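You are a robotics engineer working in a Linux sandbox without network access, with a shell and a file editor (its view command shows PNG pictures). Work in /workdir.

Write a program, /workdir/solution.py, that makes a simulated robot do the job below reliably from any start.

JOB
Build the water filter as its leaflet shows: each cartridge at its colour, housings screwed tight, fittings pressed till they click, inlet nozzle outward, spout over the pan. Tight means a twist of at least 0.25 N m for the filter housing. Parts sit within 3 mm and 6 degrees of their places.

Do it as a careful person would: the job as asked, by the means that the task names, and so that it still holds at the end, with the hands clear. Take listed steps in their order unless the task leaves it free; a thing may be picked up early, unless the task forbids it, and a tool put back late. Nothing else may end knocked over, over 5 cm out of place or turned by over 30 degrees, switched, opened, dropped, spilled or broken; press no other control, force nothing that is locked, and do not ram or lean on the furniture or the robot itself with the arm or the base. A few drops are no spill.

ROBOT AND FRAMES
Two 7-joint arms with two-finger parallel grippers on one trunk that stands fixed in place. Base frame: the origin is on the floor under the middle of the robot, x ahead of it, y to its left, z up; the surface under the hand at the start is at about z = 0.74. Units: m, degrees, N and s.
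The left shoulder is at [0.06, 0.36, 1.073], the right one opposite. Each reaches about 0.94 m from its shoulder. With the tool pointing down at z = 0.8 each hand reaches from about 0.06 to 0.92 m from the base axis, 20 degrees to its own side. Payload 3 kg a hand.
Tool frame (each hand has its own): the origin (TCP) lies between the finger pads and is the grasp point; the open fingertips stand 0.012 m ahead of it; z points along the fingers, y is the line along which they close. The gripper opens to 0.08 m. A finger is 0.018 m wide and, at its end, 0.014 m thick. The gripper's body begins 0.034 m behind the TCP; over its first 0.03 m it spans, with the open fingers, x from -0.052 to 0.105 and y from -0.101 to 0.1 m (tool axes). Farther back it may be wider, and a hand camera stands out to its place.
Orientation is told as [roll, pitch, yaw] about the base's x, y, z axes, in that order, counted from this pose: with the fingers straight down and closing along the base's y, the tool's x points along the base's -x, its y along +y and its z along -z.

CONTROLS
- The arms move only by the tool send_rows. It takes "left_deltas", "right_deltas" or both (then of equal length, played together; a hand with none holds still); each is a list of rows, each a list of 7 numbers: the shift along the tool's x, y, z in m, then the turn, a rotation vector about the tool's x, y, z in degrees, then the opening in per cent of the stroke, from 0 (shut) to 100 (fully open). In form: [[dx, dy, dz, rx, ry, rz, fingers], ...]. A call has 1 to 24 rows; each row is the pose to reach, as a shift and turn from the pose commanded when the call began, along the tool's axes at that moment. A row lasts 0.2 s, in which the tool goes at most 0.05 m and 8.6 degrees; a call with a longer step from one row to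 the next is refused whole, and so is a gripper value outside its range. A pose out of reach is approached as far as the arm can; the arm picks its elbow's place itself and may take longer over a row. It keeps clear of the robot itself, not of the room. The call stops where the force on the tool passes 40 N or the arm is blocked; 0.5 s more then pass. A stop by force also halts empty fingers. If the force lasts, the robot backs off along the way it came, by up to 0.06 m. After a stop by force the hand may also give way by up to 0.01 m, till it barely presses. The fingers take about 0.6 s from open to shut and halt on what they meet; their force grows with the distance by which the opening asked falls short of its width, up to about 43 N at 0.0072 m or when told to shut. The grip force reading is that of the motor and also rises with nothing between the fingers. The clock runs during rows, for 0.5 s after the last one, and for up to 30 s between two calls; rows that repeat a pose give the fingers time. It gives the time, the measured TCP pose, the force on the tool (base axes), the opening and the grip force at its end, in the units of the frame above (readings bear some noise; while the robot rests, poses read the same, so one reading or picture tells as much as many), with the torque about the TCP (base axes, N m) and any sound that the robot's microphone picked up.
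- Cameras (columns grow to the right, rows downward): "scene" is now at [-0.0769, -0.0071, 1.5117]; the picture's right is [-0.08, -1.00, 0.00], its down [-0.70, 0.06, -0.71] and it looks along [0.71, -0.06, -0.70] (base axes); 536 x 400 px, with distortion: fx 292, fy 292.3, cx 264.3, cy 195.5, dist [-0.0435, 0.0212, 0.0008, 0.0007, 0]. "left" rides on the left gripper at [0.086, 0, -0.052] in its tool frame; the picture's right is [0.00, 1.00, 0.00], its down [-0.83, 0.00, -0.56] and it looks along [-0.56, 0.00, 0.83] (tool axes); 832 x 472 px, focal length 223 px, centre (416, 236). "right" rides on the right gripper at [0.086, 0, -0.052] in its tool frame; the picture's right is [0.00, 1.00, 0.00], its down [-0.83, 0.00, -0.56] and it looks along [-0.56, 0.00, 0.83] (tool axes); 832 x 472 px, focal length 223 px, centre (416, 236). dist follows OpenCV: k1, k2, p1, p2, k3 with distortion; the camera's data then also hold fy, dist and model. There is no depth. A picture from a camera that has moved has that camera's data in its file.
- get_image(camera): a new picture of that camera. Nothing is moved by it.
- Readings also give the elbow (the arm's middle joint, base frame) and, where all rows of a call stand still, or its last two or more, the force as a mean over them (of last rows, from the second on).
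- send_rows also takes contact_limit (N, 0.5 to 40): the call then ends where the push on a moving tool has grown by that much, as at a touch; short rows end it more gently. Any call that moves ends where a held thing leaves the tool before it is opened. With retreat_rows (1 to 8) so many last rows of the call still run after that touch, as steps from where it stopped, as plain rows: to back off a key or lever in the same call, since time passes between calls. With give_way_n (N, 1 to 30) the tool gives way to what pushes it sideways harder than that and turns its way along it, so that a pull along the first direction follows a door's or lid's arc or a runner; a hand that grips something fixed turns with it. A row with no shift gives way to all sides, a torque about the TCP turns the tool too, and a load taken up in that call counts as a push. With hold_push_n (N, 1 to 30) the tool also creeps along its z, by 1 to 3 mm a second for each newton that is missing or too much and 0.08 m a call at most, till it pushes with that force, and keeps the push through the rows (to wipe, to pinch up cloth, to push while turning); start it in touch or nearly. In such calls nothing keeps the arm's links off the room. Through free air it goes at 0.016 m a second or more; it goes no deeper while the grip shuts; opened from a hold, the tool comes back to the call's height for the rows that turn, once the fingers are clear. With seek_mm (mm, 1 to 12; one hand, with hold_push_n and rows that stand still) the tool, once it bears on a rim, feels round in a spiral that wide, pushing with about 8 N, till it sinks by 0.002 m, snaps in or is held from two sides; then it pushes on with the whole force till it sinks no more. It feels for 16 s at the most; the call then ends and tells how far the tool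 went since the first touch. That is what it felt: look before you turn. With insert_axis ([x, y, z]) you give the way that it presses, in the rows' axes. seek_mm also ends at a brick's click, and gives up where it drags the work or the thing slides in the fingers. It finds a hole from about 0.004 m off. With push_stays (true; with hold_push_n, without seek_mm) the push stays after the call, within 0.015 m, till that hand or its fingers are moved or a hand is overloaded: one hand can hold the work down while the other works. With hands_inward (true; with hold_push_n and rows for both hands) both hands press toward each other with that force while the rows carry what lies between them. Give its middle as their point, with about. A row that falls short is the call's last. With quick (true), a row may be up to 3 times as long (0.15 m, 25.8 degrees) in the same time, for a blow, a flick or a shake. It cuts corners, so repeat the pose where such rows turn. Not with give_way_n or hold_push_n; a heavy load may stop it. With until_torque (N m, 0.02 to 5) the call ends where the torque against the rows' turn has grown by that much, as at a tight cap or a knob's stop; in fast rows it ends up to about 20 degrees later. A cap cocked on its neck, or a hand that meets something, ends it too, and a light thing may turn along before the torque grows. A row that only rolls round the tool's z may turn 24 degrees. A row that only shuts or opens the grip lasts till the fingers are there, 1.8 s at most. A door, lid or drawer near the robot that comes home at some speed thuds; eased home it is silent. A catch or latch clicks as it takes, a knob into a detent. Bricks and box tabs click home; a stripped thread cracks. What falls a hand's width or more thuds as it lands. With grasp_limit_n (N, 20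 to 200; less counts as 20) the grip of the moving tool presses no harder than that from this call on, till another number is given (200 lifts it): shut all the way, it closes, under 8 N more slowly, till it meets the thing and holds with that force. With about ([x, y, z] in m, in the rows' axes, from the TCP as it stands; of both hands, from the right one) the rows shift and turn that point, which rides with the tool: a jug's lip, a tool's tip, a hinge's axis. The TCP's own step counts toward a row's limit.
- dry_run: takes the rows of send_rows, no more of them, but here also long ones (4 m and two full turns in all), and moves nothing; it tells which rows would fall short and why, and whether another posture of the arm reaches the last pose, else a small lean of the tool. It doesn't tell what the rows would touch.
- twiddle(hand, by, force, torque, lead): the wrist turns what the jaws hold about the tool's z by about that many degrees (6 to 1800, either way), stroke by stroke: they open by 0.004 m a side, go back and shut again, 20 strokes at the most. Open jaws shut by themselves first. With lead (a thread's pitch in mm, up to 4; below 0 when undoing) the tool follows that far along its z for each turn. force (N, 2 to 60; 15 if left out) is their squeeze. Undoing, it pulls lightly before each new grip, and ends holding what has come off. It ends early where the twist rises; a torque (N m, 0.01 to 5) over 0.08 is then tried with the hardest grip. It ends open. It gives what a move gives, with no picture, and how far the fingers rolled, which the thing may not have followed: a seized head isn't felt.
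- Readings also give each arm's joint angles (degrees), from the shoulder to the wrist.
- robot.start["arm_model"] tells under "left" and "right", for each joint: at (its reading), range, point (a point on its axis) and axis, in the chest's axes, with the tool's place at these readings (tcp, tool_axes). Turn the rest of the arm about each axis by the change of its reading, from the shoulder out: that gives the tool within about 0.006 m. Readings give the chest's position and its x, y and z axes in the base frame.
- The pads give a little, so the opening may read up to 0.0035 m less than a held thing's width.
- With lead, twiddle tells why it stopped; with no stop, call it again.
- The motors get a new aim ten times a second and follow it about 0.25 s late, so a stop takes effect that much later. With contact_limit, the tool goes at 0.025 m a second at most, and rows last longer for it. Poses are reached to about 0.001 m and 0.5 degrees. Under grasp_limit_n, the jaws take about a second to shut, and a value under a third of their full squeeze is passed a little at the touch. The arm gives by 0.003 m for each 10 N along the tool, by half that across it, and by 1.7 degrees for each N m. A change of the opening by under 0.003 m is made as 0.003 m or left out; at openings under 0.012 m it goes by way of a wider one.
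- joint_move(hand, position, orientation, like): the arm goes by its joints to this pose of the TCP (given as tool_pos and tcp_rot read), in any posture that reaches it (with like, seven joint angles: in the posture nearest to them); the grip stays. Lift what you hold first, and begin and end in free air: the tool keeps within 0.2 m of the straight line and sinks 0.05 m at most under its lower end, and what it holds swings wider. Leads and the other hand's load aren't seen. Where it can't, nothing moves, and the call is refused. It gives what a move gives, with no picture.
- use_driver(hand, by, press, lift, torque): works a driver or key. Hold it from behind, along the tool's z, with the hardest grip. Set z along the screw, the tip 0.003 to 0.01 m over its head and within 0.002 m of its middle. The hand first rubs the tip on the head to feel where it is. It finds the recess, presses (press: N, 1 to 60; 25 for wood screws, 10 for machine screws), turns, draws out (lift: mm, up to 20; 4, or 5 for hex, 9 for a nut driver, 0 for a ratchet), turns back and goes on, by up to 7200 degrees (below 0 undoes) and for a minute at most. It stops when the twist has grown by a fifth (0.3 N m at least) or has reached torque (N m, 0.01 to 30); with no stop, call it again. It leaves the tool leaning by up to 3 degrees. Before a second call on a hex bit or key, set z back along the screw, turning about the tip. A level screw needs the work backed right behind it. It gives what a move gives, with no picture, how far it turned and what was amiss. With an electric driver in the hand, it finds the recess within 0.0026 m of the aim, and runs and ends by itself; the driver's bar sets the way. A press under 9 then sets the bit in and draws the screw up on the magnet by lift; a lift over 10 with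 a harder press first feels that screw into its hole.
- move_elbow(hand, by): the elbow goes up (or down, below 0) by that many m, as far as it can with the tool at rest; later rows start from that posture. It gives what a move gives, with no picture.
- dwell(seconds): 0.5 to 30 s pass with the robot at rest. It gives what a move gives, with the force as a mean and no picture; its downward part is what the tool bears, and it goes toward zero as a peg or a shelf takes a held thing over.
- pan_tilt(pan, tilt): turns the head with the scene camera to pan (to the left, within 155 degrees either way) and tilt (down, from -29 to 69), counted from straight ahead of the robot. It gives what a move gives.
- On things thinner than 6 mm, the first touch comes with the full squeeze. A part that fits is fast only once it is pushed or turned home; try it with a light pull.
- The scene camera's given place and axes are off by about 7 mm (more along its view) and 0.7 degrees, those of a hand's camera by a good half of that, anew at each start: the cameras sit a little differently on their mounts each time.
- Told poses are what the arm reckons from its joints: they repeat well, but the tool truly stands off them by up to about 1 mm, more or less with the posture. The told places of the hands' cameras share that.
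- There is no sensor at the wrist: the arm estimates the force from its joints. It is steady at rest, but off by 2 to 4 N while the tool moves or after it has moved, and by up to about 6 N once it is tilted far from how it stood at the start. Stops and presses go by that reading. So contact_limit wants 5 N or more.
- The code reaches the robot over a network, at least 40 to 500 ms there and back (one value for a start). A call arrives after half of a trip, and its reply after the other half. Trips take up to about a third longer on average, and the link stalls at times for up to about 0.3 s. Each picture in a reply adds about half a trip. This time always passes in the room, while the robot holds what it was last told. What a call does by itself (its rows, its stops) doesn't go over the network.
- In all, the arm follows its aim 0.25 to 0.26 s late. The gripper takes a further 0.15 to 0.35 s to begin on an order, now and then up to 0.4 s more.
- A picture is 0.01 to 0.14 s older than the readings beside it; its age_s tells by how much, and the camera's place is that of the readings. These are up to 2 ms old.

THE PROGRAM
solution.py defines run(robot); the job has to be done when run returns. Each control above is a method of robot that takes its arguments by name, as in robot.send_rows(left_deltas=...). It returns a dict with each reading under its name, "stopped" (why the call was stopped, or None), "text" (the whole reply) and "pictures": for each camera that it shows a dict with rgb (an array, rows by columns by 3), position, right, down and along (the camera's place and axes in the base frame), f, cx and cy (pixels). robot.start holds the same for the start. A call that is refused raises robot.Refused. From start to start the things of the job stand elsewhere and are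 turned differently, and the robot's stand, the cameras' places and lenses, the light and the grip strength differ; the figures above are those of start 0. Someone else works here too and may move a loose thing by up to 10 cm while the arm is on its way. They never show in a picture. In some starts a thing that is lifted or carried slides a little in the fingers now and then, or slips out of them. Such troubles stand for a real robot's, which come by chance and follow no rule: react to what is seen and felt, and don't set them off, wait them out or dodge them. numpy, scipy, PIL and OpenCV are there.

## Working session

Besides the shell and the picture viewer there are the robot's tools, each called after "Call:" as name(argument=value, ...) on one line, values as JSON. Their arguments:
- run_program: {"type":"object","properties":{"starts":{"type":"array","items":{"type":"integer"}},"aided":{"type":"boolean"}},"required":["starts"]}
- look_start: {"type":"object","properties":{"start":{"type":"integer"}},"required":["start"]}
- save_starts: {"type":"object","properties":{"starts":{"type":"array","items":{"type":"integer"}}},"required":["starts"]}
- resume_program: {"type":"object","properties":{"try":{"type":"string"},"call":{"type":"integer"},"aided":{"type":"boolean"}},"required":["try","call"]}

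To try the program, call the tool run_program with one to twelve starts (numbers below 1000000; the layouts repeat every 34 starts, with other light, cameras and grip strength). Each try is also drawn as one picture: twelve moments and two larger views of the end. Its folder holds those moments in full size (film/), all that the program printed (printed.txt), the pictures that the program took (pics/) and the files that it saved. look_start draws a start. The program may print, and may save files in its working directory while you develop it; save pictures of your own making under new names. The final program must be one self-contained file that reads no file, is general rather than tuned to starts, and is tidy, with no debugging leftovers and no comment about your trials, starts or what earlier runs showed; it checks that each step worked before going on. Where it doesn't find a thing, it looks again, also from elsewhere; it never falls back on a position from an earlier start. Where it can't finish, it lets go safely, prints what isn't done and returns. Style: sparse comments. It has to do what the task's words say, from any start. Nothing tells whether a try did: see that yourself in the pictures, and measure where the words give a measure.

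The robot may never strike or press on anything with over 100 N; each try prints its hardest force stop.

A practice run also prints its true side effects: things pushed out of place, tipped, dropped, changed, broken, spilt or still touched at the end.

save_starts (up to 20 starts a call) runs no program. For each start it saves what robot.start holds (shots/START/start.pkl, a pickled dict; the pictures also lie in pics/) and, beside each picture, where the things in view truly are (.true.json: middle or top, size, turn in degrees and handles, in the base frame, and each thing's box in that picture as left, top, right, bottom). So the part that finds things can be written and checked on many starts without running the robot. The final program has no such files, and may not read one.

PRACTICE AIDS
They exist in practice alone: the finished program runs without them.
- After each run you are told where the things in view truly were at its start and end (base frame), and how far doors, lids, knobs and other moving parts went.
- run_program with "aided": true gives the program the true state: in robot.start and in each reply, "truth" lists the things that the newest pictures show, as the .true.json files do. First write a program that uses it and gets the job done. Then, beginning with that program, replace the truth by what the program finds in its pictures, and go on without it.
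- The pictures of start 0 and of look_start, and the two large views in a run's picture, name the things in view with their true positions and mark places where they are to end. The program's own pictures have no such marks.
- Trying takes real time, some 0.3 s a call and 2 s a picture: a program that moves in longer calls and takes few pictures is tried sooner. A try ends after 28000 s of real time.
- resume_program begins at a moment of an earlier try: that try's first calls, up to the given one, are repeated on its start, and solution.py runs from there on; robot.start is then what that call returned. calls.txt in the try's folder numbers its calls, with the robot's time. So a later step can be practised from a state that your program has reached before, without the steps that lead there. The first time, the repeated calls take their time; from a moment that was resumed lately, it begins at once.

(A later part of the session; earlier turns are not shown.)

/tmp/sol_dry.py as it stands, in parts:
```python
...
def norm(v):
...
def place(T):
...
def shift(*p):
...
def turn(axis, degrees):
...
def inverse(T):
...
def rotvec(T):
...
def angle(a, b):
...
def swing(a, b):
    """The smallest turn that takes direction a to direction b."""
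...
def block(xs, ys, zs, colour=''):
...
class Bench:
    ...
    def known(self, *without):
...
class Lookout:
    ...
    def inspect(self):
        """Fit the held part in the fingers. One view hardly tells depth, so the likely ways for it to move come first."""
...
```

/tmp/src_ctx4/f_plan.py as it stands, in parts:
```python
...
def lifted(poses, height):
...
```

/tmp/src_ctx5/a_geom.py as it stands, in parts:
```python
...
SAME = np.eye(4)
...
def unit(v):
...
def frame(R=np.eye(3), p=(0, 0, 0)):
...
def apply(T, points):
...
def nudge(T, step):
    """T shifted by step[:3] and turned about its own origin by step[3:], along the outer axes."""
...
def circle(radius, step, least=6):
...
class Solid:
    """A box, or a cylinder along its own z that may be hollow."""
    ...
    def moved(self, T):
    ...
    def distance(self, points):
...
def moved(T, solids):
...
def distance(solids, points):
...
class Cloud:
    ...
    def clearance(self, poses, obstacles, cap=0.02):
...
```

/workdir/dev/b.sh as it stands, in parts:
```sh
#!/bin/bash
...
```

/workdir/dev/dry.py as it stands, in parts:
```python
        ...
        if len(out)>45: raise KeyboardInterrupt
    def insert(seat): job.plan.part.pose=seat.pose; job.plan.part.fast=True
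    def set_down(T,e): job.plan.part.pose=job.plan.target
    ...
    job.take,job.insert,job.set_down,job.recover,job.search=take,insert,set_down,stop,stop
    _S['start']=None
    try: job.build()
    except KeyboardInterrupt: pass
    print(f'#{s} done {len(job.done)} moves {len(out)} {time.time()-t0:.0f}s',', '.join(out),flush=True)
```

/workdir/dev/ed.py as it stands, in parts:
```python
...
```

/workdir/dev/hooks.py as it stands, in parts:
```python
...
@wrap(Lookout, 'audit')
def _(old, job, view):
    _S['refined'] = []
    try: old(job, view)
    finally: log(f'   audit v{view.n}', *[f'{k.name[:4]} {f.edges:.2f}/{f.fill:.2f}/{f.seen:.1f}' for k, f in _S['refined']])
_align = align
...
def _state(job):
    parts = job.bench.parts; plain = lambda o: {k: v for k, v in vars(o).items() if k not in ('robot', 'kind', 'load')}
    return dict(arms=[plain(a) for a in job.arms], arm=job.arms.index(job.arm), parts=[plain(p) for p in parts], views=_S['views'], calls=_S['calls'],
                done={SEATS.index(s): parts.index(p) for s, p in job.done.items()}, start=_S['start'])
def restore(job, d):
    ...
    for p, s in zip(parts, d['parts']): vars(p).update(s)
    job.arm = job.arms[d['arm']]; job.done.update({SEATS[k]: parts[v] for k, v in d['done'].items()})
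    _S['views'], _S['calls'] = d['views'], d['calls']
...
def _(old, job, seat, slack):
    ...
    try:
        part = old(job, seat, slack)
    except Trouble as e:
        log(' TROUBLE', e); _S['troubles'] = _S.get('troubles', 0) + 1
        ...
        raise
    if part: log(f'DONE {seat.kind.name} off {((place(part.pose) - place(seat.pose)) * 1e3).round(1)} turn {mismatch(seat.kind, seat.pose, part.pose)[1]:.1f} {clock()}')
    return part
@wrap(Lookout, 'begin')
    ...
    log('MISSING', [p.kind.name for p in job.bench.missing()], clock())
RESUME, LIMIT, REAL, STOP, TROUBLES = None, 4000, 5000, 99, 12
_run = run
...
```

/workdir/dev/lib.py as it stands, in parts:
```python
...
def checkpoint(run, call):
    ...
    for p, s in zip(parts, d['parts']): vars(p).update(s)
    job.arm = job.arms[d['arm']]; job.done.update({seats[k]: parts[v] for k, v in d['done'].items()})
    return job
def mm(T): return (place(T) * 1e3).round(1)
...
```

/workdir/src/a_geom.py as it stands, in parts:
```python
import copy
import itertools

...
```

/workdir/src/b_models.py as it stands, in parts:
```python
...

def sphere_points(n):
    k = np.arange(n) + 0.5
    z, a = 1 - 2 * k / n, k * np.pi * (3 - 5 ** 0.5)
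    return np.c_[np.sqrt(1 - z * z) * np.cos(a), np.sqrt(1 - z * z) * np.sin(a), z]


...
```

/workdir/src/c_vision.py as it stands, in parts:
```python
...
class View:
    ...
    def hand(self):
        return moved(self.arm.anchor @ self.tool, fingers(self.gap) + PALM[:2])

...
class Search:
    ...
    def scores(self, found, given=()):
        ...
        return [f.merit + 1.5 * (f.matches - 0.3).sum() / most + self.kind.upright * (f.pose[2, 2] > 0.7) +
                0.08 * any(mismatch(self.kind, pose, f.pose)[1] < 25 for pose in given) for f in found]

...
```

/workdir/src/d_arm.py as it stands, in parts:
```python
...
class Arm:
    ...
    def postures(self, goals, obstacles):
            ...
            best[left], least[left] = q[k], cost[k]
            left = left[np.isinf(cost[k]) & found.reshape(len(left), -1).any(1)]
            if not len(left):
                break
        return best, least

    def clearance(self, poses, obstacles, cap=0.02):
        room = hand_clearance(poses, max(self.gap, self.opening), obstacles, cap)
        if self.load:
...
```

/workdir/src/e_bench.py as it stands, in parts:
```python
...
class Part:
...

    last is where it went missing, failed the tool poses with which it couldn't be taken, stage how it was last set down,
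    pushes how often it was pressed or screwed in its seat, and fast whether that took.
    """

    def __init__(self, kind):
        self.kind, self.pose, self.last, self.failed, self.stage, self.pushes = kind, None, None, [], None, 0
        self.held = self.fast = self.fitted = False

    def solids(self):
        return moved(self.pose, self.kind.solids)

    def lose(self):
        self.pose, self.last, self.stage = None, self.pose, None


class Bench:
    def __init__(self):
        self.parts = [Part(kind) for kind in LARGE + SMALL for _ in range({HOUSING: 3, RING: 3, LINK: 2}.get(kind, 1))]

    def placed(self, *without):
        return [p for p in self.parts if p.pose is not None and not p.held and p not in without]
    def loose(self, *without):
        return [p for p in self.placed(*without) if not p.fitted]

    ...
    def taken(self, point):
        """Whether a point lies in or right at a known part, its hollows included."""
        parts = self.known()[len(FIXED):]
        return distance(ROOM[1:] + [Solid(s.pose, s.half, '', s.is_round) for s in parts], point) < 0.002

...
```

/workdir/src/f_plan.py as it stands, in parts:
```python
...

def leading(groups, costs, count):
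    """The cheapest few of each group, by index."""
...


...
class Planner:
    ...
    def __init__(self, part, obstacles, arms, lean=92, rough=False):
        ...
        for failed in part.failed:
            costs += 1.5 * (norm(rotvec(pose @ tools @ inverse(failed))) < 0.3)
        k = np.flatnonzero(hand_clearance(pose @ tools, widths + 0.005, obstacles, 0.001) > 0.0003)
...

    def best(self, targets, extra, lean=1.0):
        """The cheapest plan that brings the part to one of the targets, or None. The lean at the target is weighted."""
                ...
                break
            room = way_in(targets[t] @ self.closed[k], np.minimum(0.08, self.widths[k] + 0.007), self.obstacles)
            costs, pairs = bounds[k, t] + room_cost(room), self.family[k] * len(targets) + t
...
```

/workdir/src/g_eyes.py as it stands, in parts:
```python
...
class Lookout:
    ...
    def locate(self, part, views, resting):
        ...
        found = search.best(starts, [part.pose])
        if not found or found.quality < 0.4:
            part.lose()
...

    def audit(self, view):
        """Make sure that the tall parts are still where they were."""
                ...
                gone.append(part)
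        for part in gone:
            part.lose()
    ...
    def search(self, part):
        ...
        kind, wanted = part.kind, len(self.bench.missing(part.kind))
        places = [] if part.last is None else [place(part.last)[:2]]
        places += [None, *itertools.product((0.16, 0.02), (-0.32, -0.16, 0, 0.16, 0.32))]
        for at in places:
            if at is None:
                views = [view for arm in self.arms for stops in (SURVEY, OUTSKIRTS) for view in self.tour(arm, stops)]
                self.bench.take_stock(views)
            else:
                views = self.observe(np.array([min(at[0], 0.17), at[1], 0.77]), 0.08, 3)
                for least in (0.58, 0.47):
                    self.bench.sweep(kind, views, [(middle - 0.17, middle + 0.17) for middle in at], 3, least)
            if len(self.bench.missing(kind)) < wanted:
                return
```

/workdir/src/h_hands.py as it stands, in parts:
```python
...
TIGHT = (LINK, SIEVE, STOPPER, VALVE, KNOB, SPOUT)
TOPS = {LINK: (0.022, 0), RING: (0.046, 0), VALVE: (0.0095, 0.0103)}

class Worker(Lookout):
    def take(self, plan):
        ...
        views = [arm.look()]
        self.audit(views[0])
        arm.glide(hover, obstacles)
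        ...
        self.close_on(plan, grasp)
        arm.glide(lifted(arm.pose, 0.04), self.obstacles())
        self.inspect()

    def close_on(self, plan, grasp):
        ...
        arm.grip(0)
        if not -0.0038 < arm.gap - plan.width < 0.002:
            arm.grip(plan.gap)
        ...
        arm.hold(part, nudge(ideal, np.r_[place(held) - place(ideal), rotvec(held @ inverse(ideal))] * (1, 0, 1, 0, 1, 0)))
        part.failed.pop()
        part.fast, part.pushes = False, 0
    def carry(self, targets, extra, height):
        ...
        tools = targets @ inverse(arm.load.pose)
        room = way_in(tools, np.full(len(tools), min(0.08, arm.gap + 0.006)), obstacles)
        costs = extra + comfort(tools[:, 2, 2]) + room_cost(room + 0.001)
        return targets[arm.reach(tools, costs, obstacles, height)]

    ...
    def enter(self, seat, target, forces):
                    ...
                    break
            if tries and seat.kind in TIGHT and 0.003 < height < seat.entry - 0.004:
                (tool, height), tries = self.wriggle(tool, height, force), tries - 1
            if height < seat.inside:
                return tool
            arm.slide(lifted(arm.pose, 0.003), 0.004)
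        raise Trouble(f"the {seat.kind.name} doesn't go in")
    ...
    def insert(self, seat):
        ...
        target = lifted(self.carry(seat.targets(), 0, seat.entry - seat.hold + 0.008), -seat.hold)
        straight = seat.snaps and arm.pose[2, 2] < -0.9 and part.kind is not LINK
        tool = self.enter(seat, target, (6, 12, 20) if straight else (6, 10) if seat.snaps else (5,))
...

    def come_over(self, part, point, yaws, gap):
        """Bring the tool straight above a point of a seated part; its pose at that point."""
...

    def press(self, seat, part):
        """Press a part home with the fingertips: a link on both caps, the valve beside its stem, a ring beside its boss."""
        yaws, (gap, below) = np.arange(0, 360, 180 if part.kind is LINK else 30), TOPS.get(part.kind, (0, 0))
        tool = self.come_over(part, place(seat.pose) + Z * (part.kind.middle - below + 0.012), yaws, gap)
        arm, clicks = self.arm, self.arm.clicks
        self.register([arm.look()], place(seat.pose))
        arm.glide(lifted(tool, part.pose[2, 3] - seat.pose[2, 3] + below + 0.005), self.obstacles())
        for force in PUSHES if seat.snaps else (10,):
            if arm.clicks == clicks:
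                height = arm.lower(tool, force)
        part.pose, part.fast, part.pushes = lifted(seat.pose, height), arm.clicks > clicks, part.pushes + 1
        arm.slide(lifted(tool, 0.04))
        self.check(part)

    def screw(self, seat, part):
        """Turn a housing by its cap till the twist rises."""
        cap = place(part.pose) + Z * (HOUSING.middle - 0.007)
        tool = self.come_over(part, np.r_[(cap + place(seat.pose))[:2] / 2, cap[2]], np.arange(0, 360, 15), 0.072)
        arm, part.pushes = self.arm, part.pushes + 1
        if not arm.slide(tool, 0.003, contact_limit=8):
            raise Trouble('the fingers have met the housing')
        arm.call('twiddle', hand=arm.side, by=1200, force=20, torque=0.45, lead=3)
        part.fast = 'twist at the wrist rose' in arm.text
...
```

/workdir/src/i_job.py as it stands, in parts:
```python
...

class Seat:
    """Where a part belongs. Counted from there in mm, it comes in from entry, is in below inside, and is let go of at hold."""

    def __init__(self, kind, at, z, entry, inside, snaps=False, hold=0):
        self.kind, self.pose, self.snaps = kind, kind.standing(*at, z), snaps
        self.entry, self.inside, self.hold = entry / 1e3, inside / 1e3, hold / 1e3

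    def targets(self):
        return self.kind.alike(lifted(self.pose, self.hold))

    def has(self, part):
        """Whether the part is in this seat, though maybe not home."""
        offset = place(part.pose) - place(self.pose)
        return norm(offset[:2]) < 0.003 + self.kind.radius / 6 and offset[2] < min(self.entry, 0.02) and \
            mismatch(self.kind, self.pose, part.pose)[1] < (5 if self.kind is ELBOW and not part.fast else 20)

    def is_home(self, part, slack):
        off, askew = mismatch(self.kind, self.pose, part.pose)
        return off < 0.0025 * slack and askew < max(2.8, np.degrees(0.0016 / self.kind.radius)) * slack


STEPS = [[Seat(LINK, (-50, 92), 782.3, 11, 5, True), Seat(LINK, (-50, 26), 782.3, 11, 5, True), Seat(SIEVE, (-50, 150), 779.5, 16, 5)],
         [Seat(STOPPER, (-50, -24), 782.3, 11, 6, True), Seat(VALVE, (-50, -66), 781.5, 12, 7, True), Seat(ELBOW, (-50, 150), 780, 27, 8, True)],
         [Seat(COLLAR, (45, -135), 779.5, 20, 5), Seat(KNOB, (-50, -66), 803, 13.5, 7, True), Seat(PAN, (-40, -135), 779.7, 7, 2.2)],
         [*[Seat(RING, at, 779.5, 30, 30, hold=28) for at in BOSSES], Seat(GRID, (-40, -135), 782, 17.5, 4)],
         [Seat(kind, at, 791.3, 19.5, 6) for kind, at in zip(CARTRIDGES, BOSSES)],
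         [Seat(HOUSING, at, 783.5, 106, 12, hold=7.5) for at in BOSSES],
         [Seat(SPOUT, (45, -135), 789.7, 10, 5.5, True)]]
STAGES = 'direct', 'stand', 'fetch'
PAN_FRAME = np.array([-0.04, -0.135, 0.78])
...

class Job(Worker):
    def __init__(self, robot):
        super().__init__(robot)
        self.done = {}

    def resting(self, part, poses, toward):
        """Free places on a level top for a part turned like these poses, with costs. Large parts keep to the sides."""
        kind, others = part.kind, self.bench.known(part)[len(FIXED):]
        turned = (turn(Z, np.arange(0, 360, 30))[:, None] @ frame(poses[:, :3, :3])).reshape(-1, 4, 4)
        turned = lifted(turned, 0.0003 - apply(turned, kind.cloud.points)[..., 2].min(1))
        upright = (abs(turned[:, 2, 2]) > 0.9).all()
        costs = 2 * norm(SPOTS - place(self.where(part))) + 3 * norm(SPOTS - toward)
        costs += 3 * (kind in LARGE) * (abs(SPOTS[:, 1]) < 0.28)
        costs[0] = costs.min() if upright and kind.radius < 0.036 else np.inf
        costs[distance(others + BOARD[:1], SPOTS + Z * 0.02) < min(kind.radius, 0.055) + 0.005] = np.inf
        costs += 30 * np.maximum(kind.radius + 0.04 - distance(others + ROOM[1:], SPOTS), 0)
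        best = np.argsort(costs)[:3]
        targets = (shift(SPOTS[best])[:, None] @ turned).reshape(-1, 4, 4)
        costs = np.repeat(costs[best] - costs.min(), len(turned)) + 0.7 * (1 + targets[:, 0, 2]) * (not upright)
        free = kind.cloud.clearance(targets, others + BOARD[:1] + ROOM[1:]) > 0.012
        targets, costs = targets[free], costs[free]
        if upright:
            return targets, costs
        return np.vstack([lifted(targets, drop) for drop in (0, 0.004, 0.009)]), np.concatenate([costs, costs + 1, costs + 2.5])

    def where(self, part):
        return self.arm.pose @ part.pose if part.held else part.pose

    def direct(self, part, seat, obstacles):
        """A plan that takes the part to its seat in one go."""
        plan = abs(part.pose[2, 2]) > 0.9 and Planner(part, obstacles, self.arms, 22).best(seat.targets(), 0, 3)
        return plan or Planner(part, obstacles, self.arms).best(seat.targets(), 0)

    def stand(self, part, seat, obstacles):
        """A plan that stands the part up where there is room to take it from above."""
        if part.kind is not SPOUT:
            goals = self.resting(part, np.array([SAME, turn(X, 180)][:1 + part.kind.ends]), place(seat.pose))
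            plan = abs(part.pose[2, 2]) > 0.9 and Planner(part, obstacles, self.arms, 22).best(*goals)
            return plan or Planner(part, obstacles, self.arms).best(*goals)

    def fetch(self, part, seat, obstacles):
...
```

```bash
cd /workdir && echo "PP=$PYTHONPATH"; which python; export OMP_NUM_THREADS=1 OPENBLAS_NUM_THREADS=1; PYTHONPATH=dev:$PYTHONPATH python /tmp/t1.py; cat > dev/py <<'EOF'
#!/bin/bash
cd /workdir; OMP_NUM_THREADS=1 OPENBLAS_NUM_THREADS=1 PYTHONPATH=/workdir/dev:$PYTHONPATH exec python "$@"
EOF
chmod +x dev/py
```

```text
/bin/python
mineral cartridge [ 39.9 364.7 796.5] 0 156 None 0 False
filter housing [141.2 288.8 776.6] 90 -68 None 0 False
filter housing [-232.2  298.4  800.5] 0 90 stand 0 False
filter housing [210.  397.4 768.1] 90 -167 None 0 False
carbon cartridge [ 24.9 246.1 796.5] 0 106 None 0 False
sediment cartridge [ 39.8 297.8 796.5] 0 98 None 0 False
spout [ 152.4 -186.2  832.9] 0 100 None 0 False
sealing ring [-45.  339.3 760. ] 0 90 None 0 False
sealing ring [-44.6 249.7 760. ] 0 90 None 0 False
sealing ring [  49.9 -365.   760. ] 0 90 None 0 False
spout collar [ 135.4 -330.4  762.5] 0 90 None 0 False
drip pan [ -63.3 -243.4  758. ] 0 11 None 0 False
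tap knob [ 185.9 -262.2  755.6] 36 -122 None 0 False
link tube [-50.   92.  797.7] 0 90 None 0 True
link tube [169.9 170.1 764.4] 180 -80 None 0 False
drip grid [-149.9 -331.4  752.3] 0 -160 None 0 False
inlet elbow [ 160.  -404.5  762.2] 90 166 None 0 False
inlet sieve [ 192.3 -357.3  753. ] 180 95 None 0 False
tap valve [ 170.7 -111.1  758.6] 90 -118 None 0 False
flush stopper [175.7  70.3 756.7] 90 55 None 0 False
[627.9 -55.2  -0.4]
False 486 482 1.4577770233154297
   0.1 w 0.0512 z [ 0.  0. -1.] y [ 0.18 -0.98 -0.  ] [ 0.   0.  -4.4] 0.2
   0.2 w 0.0512 z [ 0.25  0.05 -0.97] y [ 0.18 -0.98 -0.  ] [ 0.   0.  -4.4] 0.2
   0.9 w 0.0512 z [ 0.49  0.09 -0.87] y [ 0.18 -0.98 -0.  ] [ 0.   0.  -8.4] 0.2
   0.1 w 0.0512 z [ 0.  0. -1.] y [-0.18  0.98  0.  ] [ 0.   0.  -4.4] 0.2
   0.2 w 0.0512 z [-0.25 -0.05 -0.97] y [-0.18  0.98  0.  ] [ 0.   0.  -4.4] inf
   0.4 w 0.0512 z [-0.49 -0.09 -0.87] y [-0.18  0.98  0.  ] [ 0.   0.  -6.4] inf
   0.3 w 0.0512 z [ 0.25  0.05 -0.97] y [-0.18  0.98  0.  ] [ 2.   0.  -4.4] 0.2
   1.1 w 0.010199999999999999 z [ 0.  0. -1.] y [0.98 0.18 0.  ] [0.  0.  1.4] 0.1
   2.4 w 0.010199999999999999 z [-0.05  0.25 -0.97] y [0.98 0.18 0.  ] [ 0.   0.  -0.6] inf
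   2.4 w 0.010199999999999999 z [-0.05  0.25 -0.97] y [-0.98 -0.18 -0.  ] [ 0.   0.  -0.6] inf
   1.1 w 0.010199999999999999 z [ 0.  0. -1.] y [-0.98 -0.18 -0.  ] [0.  0.  1.4] 0.8
   1.5 w 0.010199999999999999 z [ 0.05 -0.25 -0.97] y [-0.98 -0.18 -0.  ] [ 0.   0.  -0.6] 0.3
   2.0 w 0.010199999999999999 z [ 0.09 -0.49 -0.87] y [-0.98 -0.18 -0.  ] [ 0.   0.  -0.6] 0.2
   0.3 w 0.0152 z [ 0.  0. -1.] y [0.98 0.18 0.  ] [  0.  -18.   -4.4] 0.1
   0.5 w 0.0152 z [-0.05  0.25 -0.97] y [0.98 0.18 0.  ] [  0.  -18.   -4.4] 0.7
   1.8 w 0.0152 z [-0.09  0.49 -0.87] y [0.98 0.18 0.  ] [  0.  -18.  -10.4] inf
   0.3 w 0.0152 z [ 0.  0. -1.] y [-0.98 -0.18 -0.  ] [  0.  -18.   -4.4] 0.7
   0.5 w 0.0152 z [ 0.05 -0.25 -0.97] y [-0.98 -0.18 -0.  ] [  0.  -18.   -4.4] 0.3
   0.7 w 0.0152 z [ 0.09 -0.49 -0.87] y [-0.98 -0.18 -0.  ] [  0.  -16.   -6.4] 0.2
   1.8 w 0.0152 z [-0.09  0.49 -0.87] y [-0.98 -0.18 -0.  ] [  0.  -18.  -10.4] inf
   0.5 w 0.0152 z [-0.05  0.25 -0.97] y [-0.98 -0.18 -0.  ] [  0.  -18.   -4.4] inf
   0.7 w 0.0152 z [ 0.  0. -1.] y [0.98 0.18 0.  ] [ 0.  14.  -2.4] 0.2
   1.3 w 0.0152 z [-0.05  0.25 -0.97] y [0.98 0.18 0.  ] [ 0.  16.  -8.4] inf
   0.9 w 0.0152 z [ 0.05 -0.25 -0.97] y [0.98 0.18 0.  ] [ 0.  14.  -4.4] 0.1
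   0.7 w 0.0152 z [ 0.  0. -1.] y [-0.98 -0.18 -0.  ] [ 0.  14.  -2.4] 1.0
   0.8 w 0.0152 z [ 0.05 -0.25 -0.97] y [-0.98 -0.18 -0.  ] [ 0.  12.  -2.4] 0.4
   1.0 w 0.0152 z [ 0.09 -0.49 -0.87] y [-0.98 -0.18 -0.  ] [ 0.  16.  -6.4] 0.3
   1.3 w 0.0152 z [ 0.13 -0.7  -0.71] y [-0.98 -0.18 -0.  ] [ 0.  16.  -6.4] 0.3
   1.3 w 0.0152 z [-0.05  0.25 -0.97] y [-0.98 -0.18 -0.  ] [ 0.  16.  -8.4] inf
True 208 208 0.9670777320861816
   0.1 w 0.0512 z [ 0.  0. -1.] y [ 0.18 -0.98 -0.  ] [ 0.   0.  -4.4] 0.2
   0.2 w 0.0512 z [ 0.25  0.05 -0.97] y [ 0.18 -0.98 -0.  ] [ 0.   0.  -4.4] 0.2
   0.9 w 0.0512 z [ 0.49  0.09 -0.87] y [ 0.18 -0.98 -0.  ] [ 0.   0.  -8.4] 0.2
   0.1 w 0.0512 z [ 0.  0. -1.] y [-0.18  0.98  0.  ] [ 0.   0.  -4.4] 0.2
   0.2 w 0.0512 z [-0.25 -0.05 -0.97] y [-0.18  0.98  0.  ] [ 0.   0.  -4.4] inf
   0.4 w 0.0512 z [-0.49 -0.09 -0.87] y [-0.18  0.98  0.  ] [ 0.   0.  -6.4] inf
   0.3 w 0.0512 z [ 0.25  0.05 -0.97] y [-0.18  0.98  0.  ] [ 2.   0.  -4.4] 0.2
   1.1 w 0.010199999999999999 z [ 0.  0. -1.] y [0.98 0.18 0.  ] [0.  0.  1.4] 0.1
   2.4 w 0.010199999999999999 z [-0.05  0.25 -0.97] y [0.98 0.18 0.  ] [ 0.   0.  -0.6] inf
   2.4 w 0.010199999999999999 z [-0.05  0.25 -0.97] y [-0.98 -0.18 -0.  ] [ 0.   0.  -0.6] inf
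   1.1 w 0.010199999999999999 z [ 0.  0. -1.] y [-0.98 -0.18 -0.  ] [0.  0.  1.4] 0.8
   1.5 w 0.010199999999999999 z [ 0.05 -0.25 -0.97] y [-0.98 -0.18 -0.  ] [ 0.   0.  -0.6] 0.3
   2.0 w 0.010199999999999999 z [ 0.09 -0.49 -0.87] y [-0.98 -0.18 -0.  ] [ 0.   0.  -0.6] 0.2
   0.3 w 0.0152 z [ 0.  0. -1.] y [0.98 0.18 0.  ] [  0.  -18.   -4.4] 0.1
   0.6 w 0.0152 z [-0.05  0.25 -0.97] y [0.98 0.18 0.  ] [  0.  -16.   -4.4] 0.8
   1.8 w 0.0152 z [-0.09  0.49 -0.87] y [0.98 0.18 0.  ] [  0.  -18.  -10.4] inf
   0.3 w 0.0152 z [ 0.  0. -1.] y [-0.98 -0.18 -0.  ] [  0.  -18.   -4.4] 0.7
   0.5 w 0.0152 z [ 0.05 -0.25 -0.97] y [-0.98 -0.18 -0.  ] [  0.  -18.   -4.4] 0.3
   0.7 w 0.0152 z [ 0.09 -0.49 -0.87] y [-0.98 -0.18 -0.  ] [  0.  -16.   -6.4] 0.2
   1.8 w 0.0152 z [-0.09  0.49 -0.87] y [-0.98 -0.18 -0.  ] [  0.  -18.  -10.4] inf
   0.6 w 0.0152 z [-0.05  0.25 -0.97] y [-0.98 -0.18 -0.  ] [  0.  -18.   -2.4] inf
   0.8 w 0.0152 z [ 0.  0. -1.] y [0.98 0.18 0.  ] [ 0.  16.  -0.4] 0.2
   1.3 w 0.0152 z [-0.05  0.25 -0.97] y [0.98 0.18 0.  ] [ 0.  16.  -8.4] inf
   1.1 w 0.0152 z [ 0.05 -0.25 -0.97] y [0.98 0.18 0.  ] [ 0.  16.  -4.4] 0.1
   0.7 w 0.0152 z [ 0.  0. -1.] y [-0.98 -0.18 -0.  ] [ 0.  14.  -2.4] 1.0
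   0.9 w 0.0152 z [ 0.05 -0.25 -0.97] y [-0.98 -0.18 -0.  ] [ 0.  14.  -4.4] 0.4
   1.1 w 0.0152 z [ 0.09 -0.49 -0.87] y [-0.98 -0.18 -0.  ] [ 0.  12.  -2.4] 0.3
   1.3 w 0.0152 z [ 0.13 -0.7  -0.71] y [-0.98 -0.18 -0.  ] [ 0.  16.  -6.4] 0.3
   1.3 w 0.0152 z [-0.05  0.25 -0.97] y [-0.98 -0.18 -0.  ] [ 0.  16.  -8.4] inf
```

```bash
cd /workdir && cat > /tmp/p1.py <<'EOF'
from ed import sub, span
# hand mask
sub('c_vision.py', "fingers(self.gap) + PALM[:2])", "fingers(self.gap) + [PALM[1], PALM_IN_VIEW])")
sub('b_models.py', "\n\n\ndef sphere_points", "\nPALM_IN_VIEW = block((-19, 19), (-99, 99), (-55, -31), 'any')\n\n\ndef sphere_points")
# cross-body
sub('d_arm.py', """            left = left[np.isinf(cost[k]) & found.reshape(len(left), -1).any(1)]
            if not len(left):
                break
        return best, least
""", """            left = left[np.isinf(cost[k]) & found.reshape(len(left), -1).any(1)]
            if not len(left):
                break
        x, y, _ = place(inverse(self.anchor) @ goals).T
        across_the_chest = np.maximum(-self.sign * y - 0.05, 0) / 0.15 * np.clip((0.62 - x) / 0.2, 0, 1)
        return best, least + 4 * across_the_chest ** 2
""")
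# closed fingers at the target
sub('f_plan.py', """def leading(""", """def way_off(tools, widths, obstacles, sink=0.0):
    \"\"\"The least room round the hand where it puts a part: shut and pushing that much deeper, then open on its way up.\"\"\"
    shut = hand_clearance(lifted(tools, -sink), widths, obstacles, 0.001)
    return np.where(shut > 0.0003, way_in(tools, np.minimum(0.08, widths + 0.007), obstacles), shut)


def leading(""")
sub('f_plan.py', "def best(self, targets, extra, lean=1.0):", "def best(self, targets, extra, lean=1.0, sink=0.0):")
sub('f_plan.py', "room = way_in(targets[t] @ self.closed[k], np.minimum(0.08, self.widths[k] + 0.007), self.obstacles)", "room = way_off(targets[t] @ self.closed[k], self.widths[k], self.obstacles, sink)")
sub('f_plan.py', "costs += 1.5 * (norm(rotvec(pose @ tools @ inverse(failed))) < 0.3)", "costs += 2.5 * (norm(rotvec(pose @ tools @ inverse(failed))) < 0.3)")
sub('h_hands.py', """        room = way_in(tools, np.full(len(tools), min(0.08, arm.gap + 0.006)), obstacles)
        costs = extra + comfort(tools[:, 2, 2]) + room_cost(room + 0.001)
""", """        room = way_off(tools, np.full(len(tools), arm.gap), obstacles)
        costs = extra + comfort(tools[:, 2, 2]) + np.where(room > -0.0025, np.minimum(room_cost(room), 3), np.inf)
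""")
sub('i_job.py', """        plan = abs(part.pose[2, 2]) > 0.9 and Planner(part, obstacles, self.arms, 22).best(seat.targets(), 0, 3)
        return plan or Planner(part, obstacles, self.arms).best(seat.targets(), 0)
""", """        sink = 0.0012 * seat.snaps
        plan = abs(part.pose[2, 2]) > 0.9 and Planner(part, obstacles, self.arms, 22).best(seat.targets(), 0, 3, sink)
        return plan or Planner(part, obstacles, self.arms).best(seat.targets(), 0, 1, sink)
""")
EOF
dev/py /tmp/p1.py; cat > /tmp/t2.py <<'EOF'
from lib import *
import glob
ck = sorted(glob.glob('/workdir/runs/020_start14/ck*.pkl'))[-2]
job = checkpoint('020_start14', int(ck[-8:-4]))
sp = part_of(job,'spout'); sp=[p for p in job.bench.parts if p.kind is SPOUT][0]; print(mm(sp.pose), len(job.done))
seat = STEPS[-1][0]
for side in (Y, -Y):
  for at in ((-0.2,-0.12),(-0.2,-0.33)):
    out=[]
    for yaw in range(0,360,45):
        T = turn(Z,yaw) @ swing(side, Z); T = shift(*at, 0.7495) @ T; sp.pose = T
        pl = job.direct(sp, seat, job.bench.known(sp)); out.append(f"{np.degrees(np.arctan2(T[1,2],T[0,2])):.0f}:" + (f"{pl.cost:.1f}{pl.arm.side[0]}/{angle((T @ pl.tool)[:3, 2], -Z):.0f}" if pl else '-'))
    print(side, at, *out, flush=True)
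EOF
time dev/py /tmp/t2.py
```

```text
[  42.4 -134.6  864. ] 19
[0. 1. 0.] (-0.2, -0.12) -90:- -45:- -0:- 45:- 90:- 135:- 180:- -135:-
[0. 1. 0.] (-0.2, -0.33) -90:- -45:- -0:- 45:- 90:- 135:- 180:- -135:-
[-0. -1. -0.] (-0.2, -0.12) 90:3.1r/30 135:3.2r/30 -180:3.4r/8 -135:3.5r/8 -90:3.3r/30 -45:3.2r/30 0:3.1r/30 45:3.1r/30
[-0. -1. -0.] (-0.2, -0.33) 90:3.2r/30 135:3.4r/8 -180:3.5r/8 -135:3.4r/30 -90:3.2r/30 -45:3.1r/30 0:3.1r/30 45:3.1r/30
real	0m41.192s
user	0m40.602s
sys	0m0.415s
```

```bash
cd /workdir && cat > /tmp/p2.py <<'EOF'
from ed import sub, span
sub('a_geom.py', "import copy\n", "import collections\nimport copy\n")
# vision: distance doubt
sub('c_vision.py', """                0.08 * any(mismatch(self.kind, pose, f.pose)[1] < 25 for pose in given) for f in found]""",
"""                sum(0.08 * (askew < 25) - 6 * min(off, 0.02) for off, askew in (mismatch(self.kind, pose, f.pose) for pose in given))
                for f in found]""")
# bench
span('e_bench.py', "    last is where it went missing", "    def solids(self):", '''    last is where it went missing, failed the tool poses with which it couldn't be taken, stage how it was last set down,
    pushes how often it was pressed or screwed in its seat, fast whether it was felt or heard to be home, seat where it is fitted.
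    """

    def __init__(self, kind):
        self.kind, self.failed, self.pushes, self.held, self.fast = kind, [], 0, False, False
        self.pose = self.last = self.stage = self.seat = None

''')
sub('e_bench.py', "self.pose, self.last, self.stage = None, self.pose, None", "self.last, self.pose, self.stage, self.seat = self.pose, None, None, None")
sub('e_bench.py', "get(kind, 1))]\n", "get(kind, 1))]\n        self.vacant = []\n")
sub('e_bench.py', "if not p.fitted]", "if not p.seat]")
sub('e_bench.py', '''        """Whether a point lies in or right at a known part, its hollows included."""
        parts = self.known()[len(FIXED):]
        return distance(ROOM[1:] + [''', '''        """Whether a point lies in or right at a known part, its hollows included, or where a close look has shown nothing."""
        parts = self.known()[len(FIXED):]
        return distance(ROOM[1:] + self.vacant + [''')
# eyes
sub('g_eyes.py', "if not found or found.quality < 0.4:", "if not found or found.quality < 0.4 and found.edges < 0.55:")
span('g_eyes.py', "    def audit(self", "        for part in gone:", '''    def audit(self, views, kinds):
        """Make sure that the parts of these kinds are still where they were."""
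        gone = []
        for part in (p for p in self.bench.placed() if p.kind in kinds and not (p.seat and p.seat.covered(self.bench))):
            search = Search(part.kind, views, self.bench.known(part), place(part.pose), 0.01)
            found = search.refine(part.pose, reaches=(3, 2, 1.5)) if search.windows else None
            if found and found.seen > 0.6 * len(search.windows) and found.edges < 0.25 and found.fill < 0.05:
                gone.append(part)
''')
sub('g_eyes.py', """    def audit(self, views, kinds):
        \"\"\"Make sure that the parts of these kinds are still where they were.\"\"\"
        gone = []
        for part in (p for p in self.bench.placed() if p.kind in kinds and not (p.seat and p.seat.covered(self.bench))):""",
"""    def audit(self, views, parts):
        \"\"\"Make sure that these parts are still where they were.\"\"\"
        gone = []
        for part in parts:""")
span('g_eyes.py', "        places = [] if part.last is None", None, '''        places = [] if part.last is None else [place(part.last)[:2]]
        places += [None, *itertools.product((0.16, 0.02), (-0.32, -0.16, 0, 0.16, 0.32))]
        for at in places:
            if at is None:
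                self.bench.vacant += [] if part.last is None else [Solid(part.last, [0.012] * 3, '')]
                views = [view for arm in self.arms for stops in (SURVEY, OUTSKIRTS) for view in self.tour(arm, stops)]
                self.bench.take_stock(views)
            else:
                views = self.observe(np.array([min(at[0], 0.17), at[1], 0.77]), 0.08, 3)
                for least in (0.58, 0.47):
                    self.bench.sweep(kind, views, [(middle - 0.17, middle + 0.17) for middle in at], 3, least)
            if len(self.bench.missing(kind)) < wanted:
                return
        self.bench.vacant = []
''')
# hands
sub('h_hands.py', "TOPS = {LINK: (0.022, 0), RING: (0.046, 0), VALVE: (0.0095, 0.0103)}",
"""# For pressing from above: the opening on the way down, the opening at work, and how far below the part's top the fingertips are.
TOPS = {LINK: (0.022, 0.022, 0), RING: (0.046, 0.046, 0), VALVE: (0.026, 0.0085, 0.0103), SPOUT: (0.03, 0, 0.047)}""")
sub('h_hands.py', "self.audit(views[0])", "self.audit(views, [p for p in self.bench.loose() if p.kind in LARGE])")
span('h_hands.py', "        if not -0.0038 < arm.gap", "        part.failed.pop()", '''        skew = norm(rotvec(plan.tool @ inverse(plan.closed)))
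        if not -0.0038 < arm.gap - plan.width < 0.002 + skew * part.kind.radius:
            arm.grip(plan.gap)
            raise Trouble(f'the fingers have missed the {part.kind.name}')
        held = inverse(arm.pose) @ part.pose
        if arm.gap - plan.width < 0.002:
            # The pads centre and square what they hold, but leave it as it lay within their plane.
            ideal = inverse(plan.closed)
            held = ideal @ plan.tool @ held
            held = nudge(ideal, np.r_[place(held) - place(ideal), rotvec(held @ inverse(ideal))] * (1, 0, 1, 0, 1, 0))
        arm.hold(part, held)
''')
sub('h_hands.py', """the tool's pose for the part at home there.\"\"\"""", """the tool's pose for the part at home, and how far above that it is.\"\"\"""")
sub('h_hands.py', "0.003 < height < seat.entry - 0.004:", "seat.inside <= height < seat.entry - 0.004:")
sub('h_hands.py', "                return tool\n", "                return tool, height\n")
span('h_hands.py', "        straight = seat.snaps", "    def come_over", '''        firm = seat.snaps and norm(place(inverse(part.pose))[:2]) < 0.012
        tool, height = self.enter(seat, target, (6, 12, 20) if firm else (6, 10) if seat.snaps else (5,))
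        for force in PUSHES if firm else ():
            if arm.clicks == clicks:
                arm.lower(tool, force)
        self.release()
        part.fast = arm.clicks > clicks if seat.snaps else height < 0.002 and not seat.hold
        if seat.snaps and part.fast:
            part.pose = target
        else:
            part.pose = lifted(seat.pose, 0.003) if part.kind is RING else part.pose
            self.check(part)

''')
span('h_hands.py', "    def press(self", "    def screw", '''    def press(self, seat, part):
        """Press a part home from above: a link on both caps, the valve and a ring on their shoulders, the spout by its pipe."""
        wide, gap, below = TOPS.get(part.kind, (0, 0, 0))
        yaws = np.arange(0, 360, 180 if part.kind in (LINK, SPOUT) else 30)
        tool = self.come_over(part, place(seat.pose) + Z * (part.kind.middle - below + 0.012), yaws, wide)
        arm, clicks, part.pushes = self.arm, self.arm.clicks, part.pushes + 1
        self.register([arm.look()], place(seat.pose))
        arm.glide(lifted(tool, max(part.pose[2, 3] - seat.pose[2, 3], 0) + 0.004), self.obstacles())
        arm.grip(gap)
        for force in PUSHES if seat.snaps else (10,):
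            if arm.clicks == clicks:
                arm.lower(tool, force)
        part.fast = arm.clicks > clicks
        arm.grip(wide)
        arm.slide(lifted(tool, below + 0.03))
        if part.fast:
            part.pose = part.kind.nearest(seat.pose, part.pose)
        else:
            self.check(part)

''')
sub('h_hands.py', '''        """Turn a housing by its cap till the twist rises."""''', '''        """Turn a housing by its cap till the twist rises; one that has seized too high is undone first."""''')
sub('h_hands.py', """        arm.call('twiddle', hand=arm.side, by=1200""", """        if part.fast:
            arm.call('twiddle', hand=arm.side, by=-450, force=30, torque=0.8, lead=-3)
        arm.call('twiddle', hand=arm.side, by=1200""")

# job
span('i_job.py', "class Seat:", "STEPS = ", '''class Seat:
    """Where a part belongs. Counted from there in mm, it comes in from entry, is in below inside, and is let go of at hold."""

    def __init__(self, kind, at, z, entry, inside, snaps=False, hold=0, yaws=(0,)):
        self.kind, self.pose, self.snaps, self.yaws = kind, kind.standing(*at, z), snaps, np.array(yaws)
        self.entry, self.inside, self.hold = entry / 1e3, inside / 1e3, hold / 1e3

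    def targets(self):
        return np.vstack([self.kind.alike(pose) for pose in lifted(self.pose, self.hold) @ turn(Z, self.yaws)])

    def misfit(self, part):
        """How far a part is beside and above this seat, and by how many degrees it is askew."""
        offset = place(part.pose) - place(self.pose)
        return norm(offset[:2]), offset[2], mismatch(self.kind, self.targets(), part.pose)[1].min()

    def has(self, part):
        """Whether the part is in this seat, though maybe not home."""
        limits = 0.003 + self.kind.radius / 6, min(self.entry, 0.02), 6 if self.kind is ELBOW and not part.fast else 20
        return np.all(np.less(self.misfit(part), limits))

    def is_home(self, part, slack):
        if self.snaps or self.kind is HOUSING and not part.fast:
            return part.fast
        limits = 0.0025, min(0.004, self.entry / 2), max(3, np.degrees(0.002 / self.kind.radius))
        return np.all(np.less(self.misfit(part), np.multiply(limits, slack + (part.fast and not self.hold))))


''')
sub('i_job.py', "Seat(VALVE, (-50, -66), 781.5, 12, 7, True)", "Seat(VALVE, (-50, -66), 781.5, 12, 7.5, True)")
sub('i_job.py', "STAGES = 'direct'", "SPOUT_STAND = Seat(SPOUT, (155, -185), 758, 11, 5.5, yaws=range(0, 360, 15))\nSTAGES = 'direct'")
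span('i_job.py', "class Job(Worker):", None, '''class Job(Worker):
    def where(self, part):
        return self.arm.pose @ part.pose if part.held else part.pose

    def resting(self, part, seat, poses, extra=0.0):
        """Free places on a level top for a part turned like these poses, with costs. Large parts await their turn at the sides."""
        kind, others, waits = part.kind, self.bench.known(part)[len(FIXED):], part.kind is not seat.kind
        turned = (turn(Z, np.arange(0, 360, 30))[:, None] @ frame(poses[:, :3, :3])).reshape(-1, 4, 4)
        turned = lifted(turned, 0.0003 - apply(turned, kind.cloud.points)[..., 2].min(1))
        upright, way = (abs(turned[:, 2, 2]) > 0.95).all(), norm((SPOTS - place(self.where(part)))[:, :2])
        costs = 2 * way + 3 * norm(SPOTS - place(seat.pose)) + waits * (3 * (kind in LARGE) * (abs(SPOTS[:, 1]) < 0.28) + 5 * (way < 0.08))
        costs[0] = costs.min() if upright and kind.radius < 0.036 and not waits else np.inf
        costs[distance(others + BOARD[:1], SPOTS + Z * 0.02) < min(kind.radius, 0.055) + 0.005] = np.inf
        costs += 30 * np.maximum(kind.radius + 0.04 - distance(others + ROOM[1:], SPOTS), 0)
        best = np.argsort(costs)[:3]
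        targets = (shift(SPOTS[best])[:, None] @ turned).reshape(-1, 4, 4)
        costs = np.repeat(costs[best] - costs.min(), len(turned)) + np.resize(extra, len(targets))
        costs += 0.7 * (1 + targets[:, 0, 2]) * (not upright)
        free = kind.cloud.clearance(targets, others + BOARD[:1] + ROOM[1:]) > 0.012
        targets, costs = targets[free], costs[free]
        if upright:
            return targets, costs
        return np.vstack([lifted(targets, drop) for drop in (0, 0.004, 0.009)]), np.concatenate([costs, costs + 1, costs + 2.5])

    def direct(self, part, seat, obstacles):
        """A plan that takes the part to its seat in one go."""
        sink = 0.0012 * seat.snaps
        plan = abs(part.pose[2, 2]) > 0.9 and Planner(part, obstacles, self.arms, 22).best(seat.targets(), 0, 3, sink)
        return plan or Planner(part, obstacles, self.arms).best(seat.targets(), 0, 1, sink)

    def stand(self, part, seat, obstacles):
        """A plan that stands the part up where there is room to take it from above."""
        if part.kind is SPOUT:
            return seat.kind is SPOUT and not SPOUT_STAND.has(part) and self.direct(part, SPOUT_STAND, obstacles)
        goals = self.resting(part, seat, np.array([SAME, turn(X, 180)][:1 + part.kind.ends]))
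        plan = abs(part.pose[2, 2]) > 0.9 and Planner(part, obstacles, self.arms, 22).best(*goals)
        return plan or Planner(part, obstacles, self.arms).best(*goals)

    def fetch(self, part, seat, obstacles):
        """A plan that lays the part on its side on the front of the table, or so nearly that it tips over by itself."""
        kind, up = part.kind, part.pose[2, :3]
        if abs(up[2]) > 0.7:
            sides = (kind.flat, -kind.flat) if kind.turns else circle(1, 1, 8)
            slants = (0,) if kind in LARGE else (0, 0.5)
            poses = np.array([swing(unit(side + slant * up), Z) for slant in slants for side in sides])
            extra = 3 * abs(poses[:, 2, 2]) + 3 * (kind is SPOUT) * (poses[:, 2, 1] > 0)
            return Planner(part, obstacles, self.arms).best(*self.resting(part, seat, poses, extra))
        goals = self.resting(part, seat, kind.levelled(part.pose)[None])
        plan = Planner(part, obstacles, self.arms, 55).best(*goals)
        if kind not in LARGE and not (plan and plan.cost < 4.5):
            return Planner(part, obstacles, self.arms, 55, rough=True).best(*goals) or plan
        return plan

    def stages(self, part, seat):
        """The stages that would bring a part on toward the seat, or out of the way if it isn't its turn."""
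        upright = part.pose[2, 2] > 0.7 or part.kind.ends and part.pose[2, 2] < -0.7
        if part.kind is not seat.kind:
            return STAGES[1:] if upright or part.kind in LARGE else STAGES[2:]
        return STAGES[:1] if part.stage == 'stand' and upright else STAGES[:2] if part.stage == 'fetch' else STAGES

    def best_move(self, parts, seat, without=(), more=()):
        """A good plan of the earliest stage that has one, or else the cheapest; as if some parts were gone, or more solids there."""
        plans = []
        for k, stage in enumerate(STAGES):
            for part in (p for p in parts if stage in self.stages(p, seat)):
                plan = getattr(self, stage)(part, seat, self.bench.known(part, *without) + list(more))
                if plan:
                    plan.cost, plan.stage = plan.cost + 4 * k, stage
                    plans.append(plan)
            if any(plan.cost < 4 * k + 8 for plan in plans):
                break
        return min(plans, key=lambda plan: plan.cost, default=None)

    def make_room(self, parts, seat, depth=0):
        """A plan that moves aside something that keeps the hand from these parts, or from the seat."""
        points = np.array([place(p.pose) + Z * 0.04 for p in parts] + [place(seat.pose)])
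        near = sorted(self.bench.loose(*parts), key=lambda other: distance(other.solids(), points).min())[:6]
        if not self.best_move(parts, seat, near):
            return None
        suspects = next(([other] for other in near if self.best_move(parts, seat, [other])), near[:3])
        plan = next(filter(None, (self.best_move([other], seat) for other in suspects)), None)
        return plan or not depth and self.make_room(suspects[:1], seat, 1)

    def in_the_way(self, parts, seat):
        """Loose parts that lie on the seat, or that would be shut in behind the filter once it stands tall."""
        loose = self.bench.loose(*parts)
        yield from (p for p in loose if seat.kind.cloud.clearance(seat.pose, p.solids())[0] < 0.002)
        tall = [solid for later in STEPS[5] for solid in moved(later.pose, HOUSING.solids)]
        for part in (p for p in loose if seat.kind in CARTRIDGES and p.kind in (HOUSING, SPOUT) and p.pose[0, 3] > 0.08):
            if abs(part.pose[1, 3]) < 0.3 and not SPOUT_STAND.has(part) and not self.best_move([part], seat, self.bench.loose(), tall):
                yield part

    def move(self, parts, seat):
        """Take one of the parts a stage nearer to the seat, or first what is in the way."""
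        choices = itertools.chain(([other] for other in self.in_the_way(parts, seat)), [parts])
        plan = next(filter(None, (self.best_move(some, seat) or self.make_room(some, seat) for some in choices)), None)
        if not plan:
            for part in parts:
                part.lose()
            raise Trouble(f"the {seat.kind.name} can't be got at")
        self.take(plan)
        plan.part.stage = plan.stage
        if plan.stage == 'direct':
            self.insert(seat)
        elif plan.stage == 'stand' and plan.part.kind is SPOUT:
            self.insert(SPOUT_STAND)
        else:
            self.set_down(*plan.goals)

    def advance(self, seat, slack):
        """Do the next thing toward filling a seat."""
        for part in self.bench.missing():
            if part.kind in LARGE and part.last is not None and part.pose is None:
                self.search(part)
                part.last = None
        parts = [p for p in self.bench.loose() if p.kind is seat.kind]
        part = next((p for p in parts if seat.has(p)), None)
        if not parts:
            self.search(self.bench.missing(seat.kind)[0])
        elif not part:
            self.move(parts, seat)
        elif seat.is_home(part, slack):
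            part.seat = seat
            self.review(seat)
        elif seat.kind is HOUSING and part.pushes < 4:
            self.screw(seat, part)
        elif (seat.snaps or seat.kind is RING) and part.pushes < 2:
            self.press(seat, part)
        else:
            self.move([part], seat)

    def review(self, seat):
        """Before the housings go on and at the end, see that what only rests in its seat is still there."""
        kinds = CARTRIDGES if seat.kind in CARTRIDGES else [PAN, GRID] * (seat.kind is SPOUT)
        parts = [p for p in self.bench.placed() if p.seat and p.kind in kinds]
        if parts and len(parts) == len(kinds):
            middle = np.mean([place(p.pose) for p in parts], 0)
            self.audit(self.observe(middle, 0.04 * len(parts), 2, [], *parts), parts)

    def recover(self, seat=None):
        """Put down what is held, on a free place or else right below, and go up."""
        arm = self.arm
        for remedy in range(3):
            try:
                if arm.load and seat and remedy == 0:
                    self.set_down(*self.resting(arm.load, seat, arm.load.kind.levelled(self.where(arm.load))[None]))
                elif arm.load:
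                    arm.slide(lifted(arm.pose, TABLE - arm.pose[2, 3]), 0.004, contact_limit=5)
                    self.release().lose()
                return arm.rise(self.obstacles())
            except Trouble:
                continue

    def empty_seats(self):
        """The seats that are still to be filled, step by step."""
        filled = [part.seat for part in self.bench.parts]
        return list(filter(None, ([seat for seat in step if seat not in filled] for step in STEPS)))

    def build(self):
        tries = collections.Counter()
        while self.empty_seats():
            seat = min(self.empty_seats()[0], key=lambda seat: tries[seat] // 12)
            tries[seat] += 1
            if tries[seat] > 36:
                raise Trouble(f"the {seat.kind.name} can't be fitted")
            try:
                self.advance(seat, 1 + max(tries[seat] - 5, 0) / 12)
            except Trouble:
                self.recover(seat)


def run(robot):
    job = Job(robot)
    try:
        job.begin(robot)
        job.build()
    except Trouble as trouble:
        print('Stopped:', trouble)
    finally:
        job.recover()
    try:
        job.park()
    except Trouble:
        print("The arm couldn't be drawn back.")
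    if job.empty_seats():
        print('Not fitted:', ', '.join(seat.kind.name for step in job.empty_seats() for seat in step))
''')
# hooks
H='/workdir/dev/hooks.py'
sub(H, "def _(old, job, view):\n    _S['refined'] = []\n    try: old(job, view)\n    finally: log(f'   audit v{view.n}'", "def _(old, job, views, parts):\n    _S['refined'] = []\n    try: old(job, views, parts)\n    finally: log(f'   audit v{views[0].n}'")
sub(H, "('robot', 'kind', 'load')", "('robot', 'kind', 'load', 'seat')")
sub(H, "done={SEATS.index(s): parts.index(p) for s, p in job.done.items()}", "done={SEATS.index(p.seat): k for k, p in enumerate(parts) if p.seat}")
sub(H, "job.arm = job.arms[d['arm']]; job.done.update({SEATS[k]: parts[v] for k, v in d['done'].items()})", "job.arm = job.arms[d['arm']]\n    for k, v in d['done'].items(): parts[v].seat = SEATS[k]")
sub(H, "        part = old(job, seat, slack)\n", "        old(job, seat, slack); part = next((p for p in job.bench.parts if p.seat is seat), None)\n")
sub(H, "turn {mismatch(seat.kind, seat.pose, part.pose)[1]:.1f} {clock()}')\n    return part", "turn {mismatch(seat.kind, seat.pose, part.pose)[1]:.1f} {clock()}')")
sub('/workdir/dev/lib.py', "job.arm = job.arms[d['arm']]; job.done.update({seats[k]: parts[v] for k, v in d['done'].items()})", "job.arm = job.arms[d['arm']]\n    for k, v in d['done'].items(): parts[v].seat = seats[k]")
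D='/workdir/dev/dry.py'
sub(D, "done {len(job.done)}", "done {sum(bool(p.seat) for p in job.bench.parts)}")
sub(D, "def insert(seat): job.plan.part.pose=seat.pose;", "def insert(seat): job.plan.part.pose=job.plan.target if seat is SPOUT_STAND else seat.pose;")
sub(D, "    _S['start']=None", "    _S['start']=None; job.review=lambda seat: None")
EOF
dev/py /tmp/p2.py && dev/b.sh 'TROUBLES=12' && cp solution.py /tmp/sol.py && (SOL=/tmp/sol.py dev/py dev/dry.py 1 > /tmp/d1.txt 2>&1 & SOL=/tmp/sol.py dev/py dev/dry.py 3 > /tmp/d3.txt 2>&1; wait; cat /tmp/d1.txt /tmp/d3.txt)
```

```text
#1 done 20 moves 27 142s D:link 4r 46/23, S:link 8l 9/82, D:link 0r 0/0, D:sieve 2r 2/0, F:stopp 11r 15/15, D:stopp 5l 15/75, F:spout 12r 60/30, F:valve 10r 9/9, D:valve 5r 7/82, F:elbow 10r 0/15, D:elbow 3l 52/38, D:colla 5r 15/15, D:knob 5r 49/60, D:pan 1r 1/0, D:ring 7l 0/0, D:ring 7r 0/0, D:ring 7l 0/0, D:grid 2r 0/0, S:housi 11l 30/90, D:sedim 0l 0/0, D:carbo 1l 1/0, D:miner 1l 1/0, D:housi 1l 0/0, S:housi 8l 17/90, D:housi 1l 0/0, D:housi 6l 17/90, D:spout 8r 37/53
#3 done 20 moves 25 144s D:link 5l 0/90, S:link 8l 16/75, D:link 1r 0/0, D:sieve 2r 3/0, F:spout 14r 75/15, F:stopp 11r 10/10, D:stopp 5l 45/45, F:valve 10l 3/0, D:valve 5r 8/82, F:elbow 12r 6/0, D:elbow 4l 52/38, D:colla 5r 15/15, D:knob 1r 1/0, D:pan 1r 1/0, D:ring 7l 0/0, D:ring 7r 0/0, D:ring 7l 0/0, D:grid 2r 12/0, D:sedim 0l 0/0, D:carbo 1l 1/0, D:miner 1l 1/0, D:housi 1l 0/0, D:housi 3l 30/60, D:housi 2l 36/53, D:spout 3r 8/82
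```

```bash
cd /workdir && cat > /tmp/p3.py <<'EOF'
from ed import sub, span
sub('h_hands.py', """        arm.glide(lifted(arm.pose, 0.04), self.obstacles())
        self.inspect()
""", """        if not arm.slide(lifted(arm.pose, 0.008), 0.002, contact_limit=10):
            arm.slide(grasp, 0.002, contact_limit=5)
            self.release().fast = True
            part.failed.append(grasp)
            raise Trouble(f'the {part.kind.name} holds against a pull')
        arm.glide(lifted(arm.pose, 0.032), self.obstacles())
        self.inspect()
""")
sub('/workdir/dev/hooks.py', "None, 4000, 5000, 99, 12", "None, 4000, 9000, 99, 12")
EOF
dev/py /tmp/p3.py && dev/b.sh 'TROUBLES=10'
(nohup sh -c 'for i in $(seq 1 40); do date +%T; top -b -n1 | sed -n "3,4p;8,16p" | cut -c1-100; sleep 120; done' > /tmp/top.log 2>&1 &)
```

```text
(no output)
```

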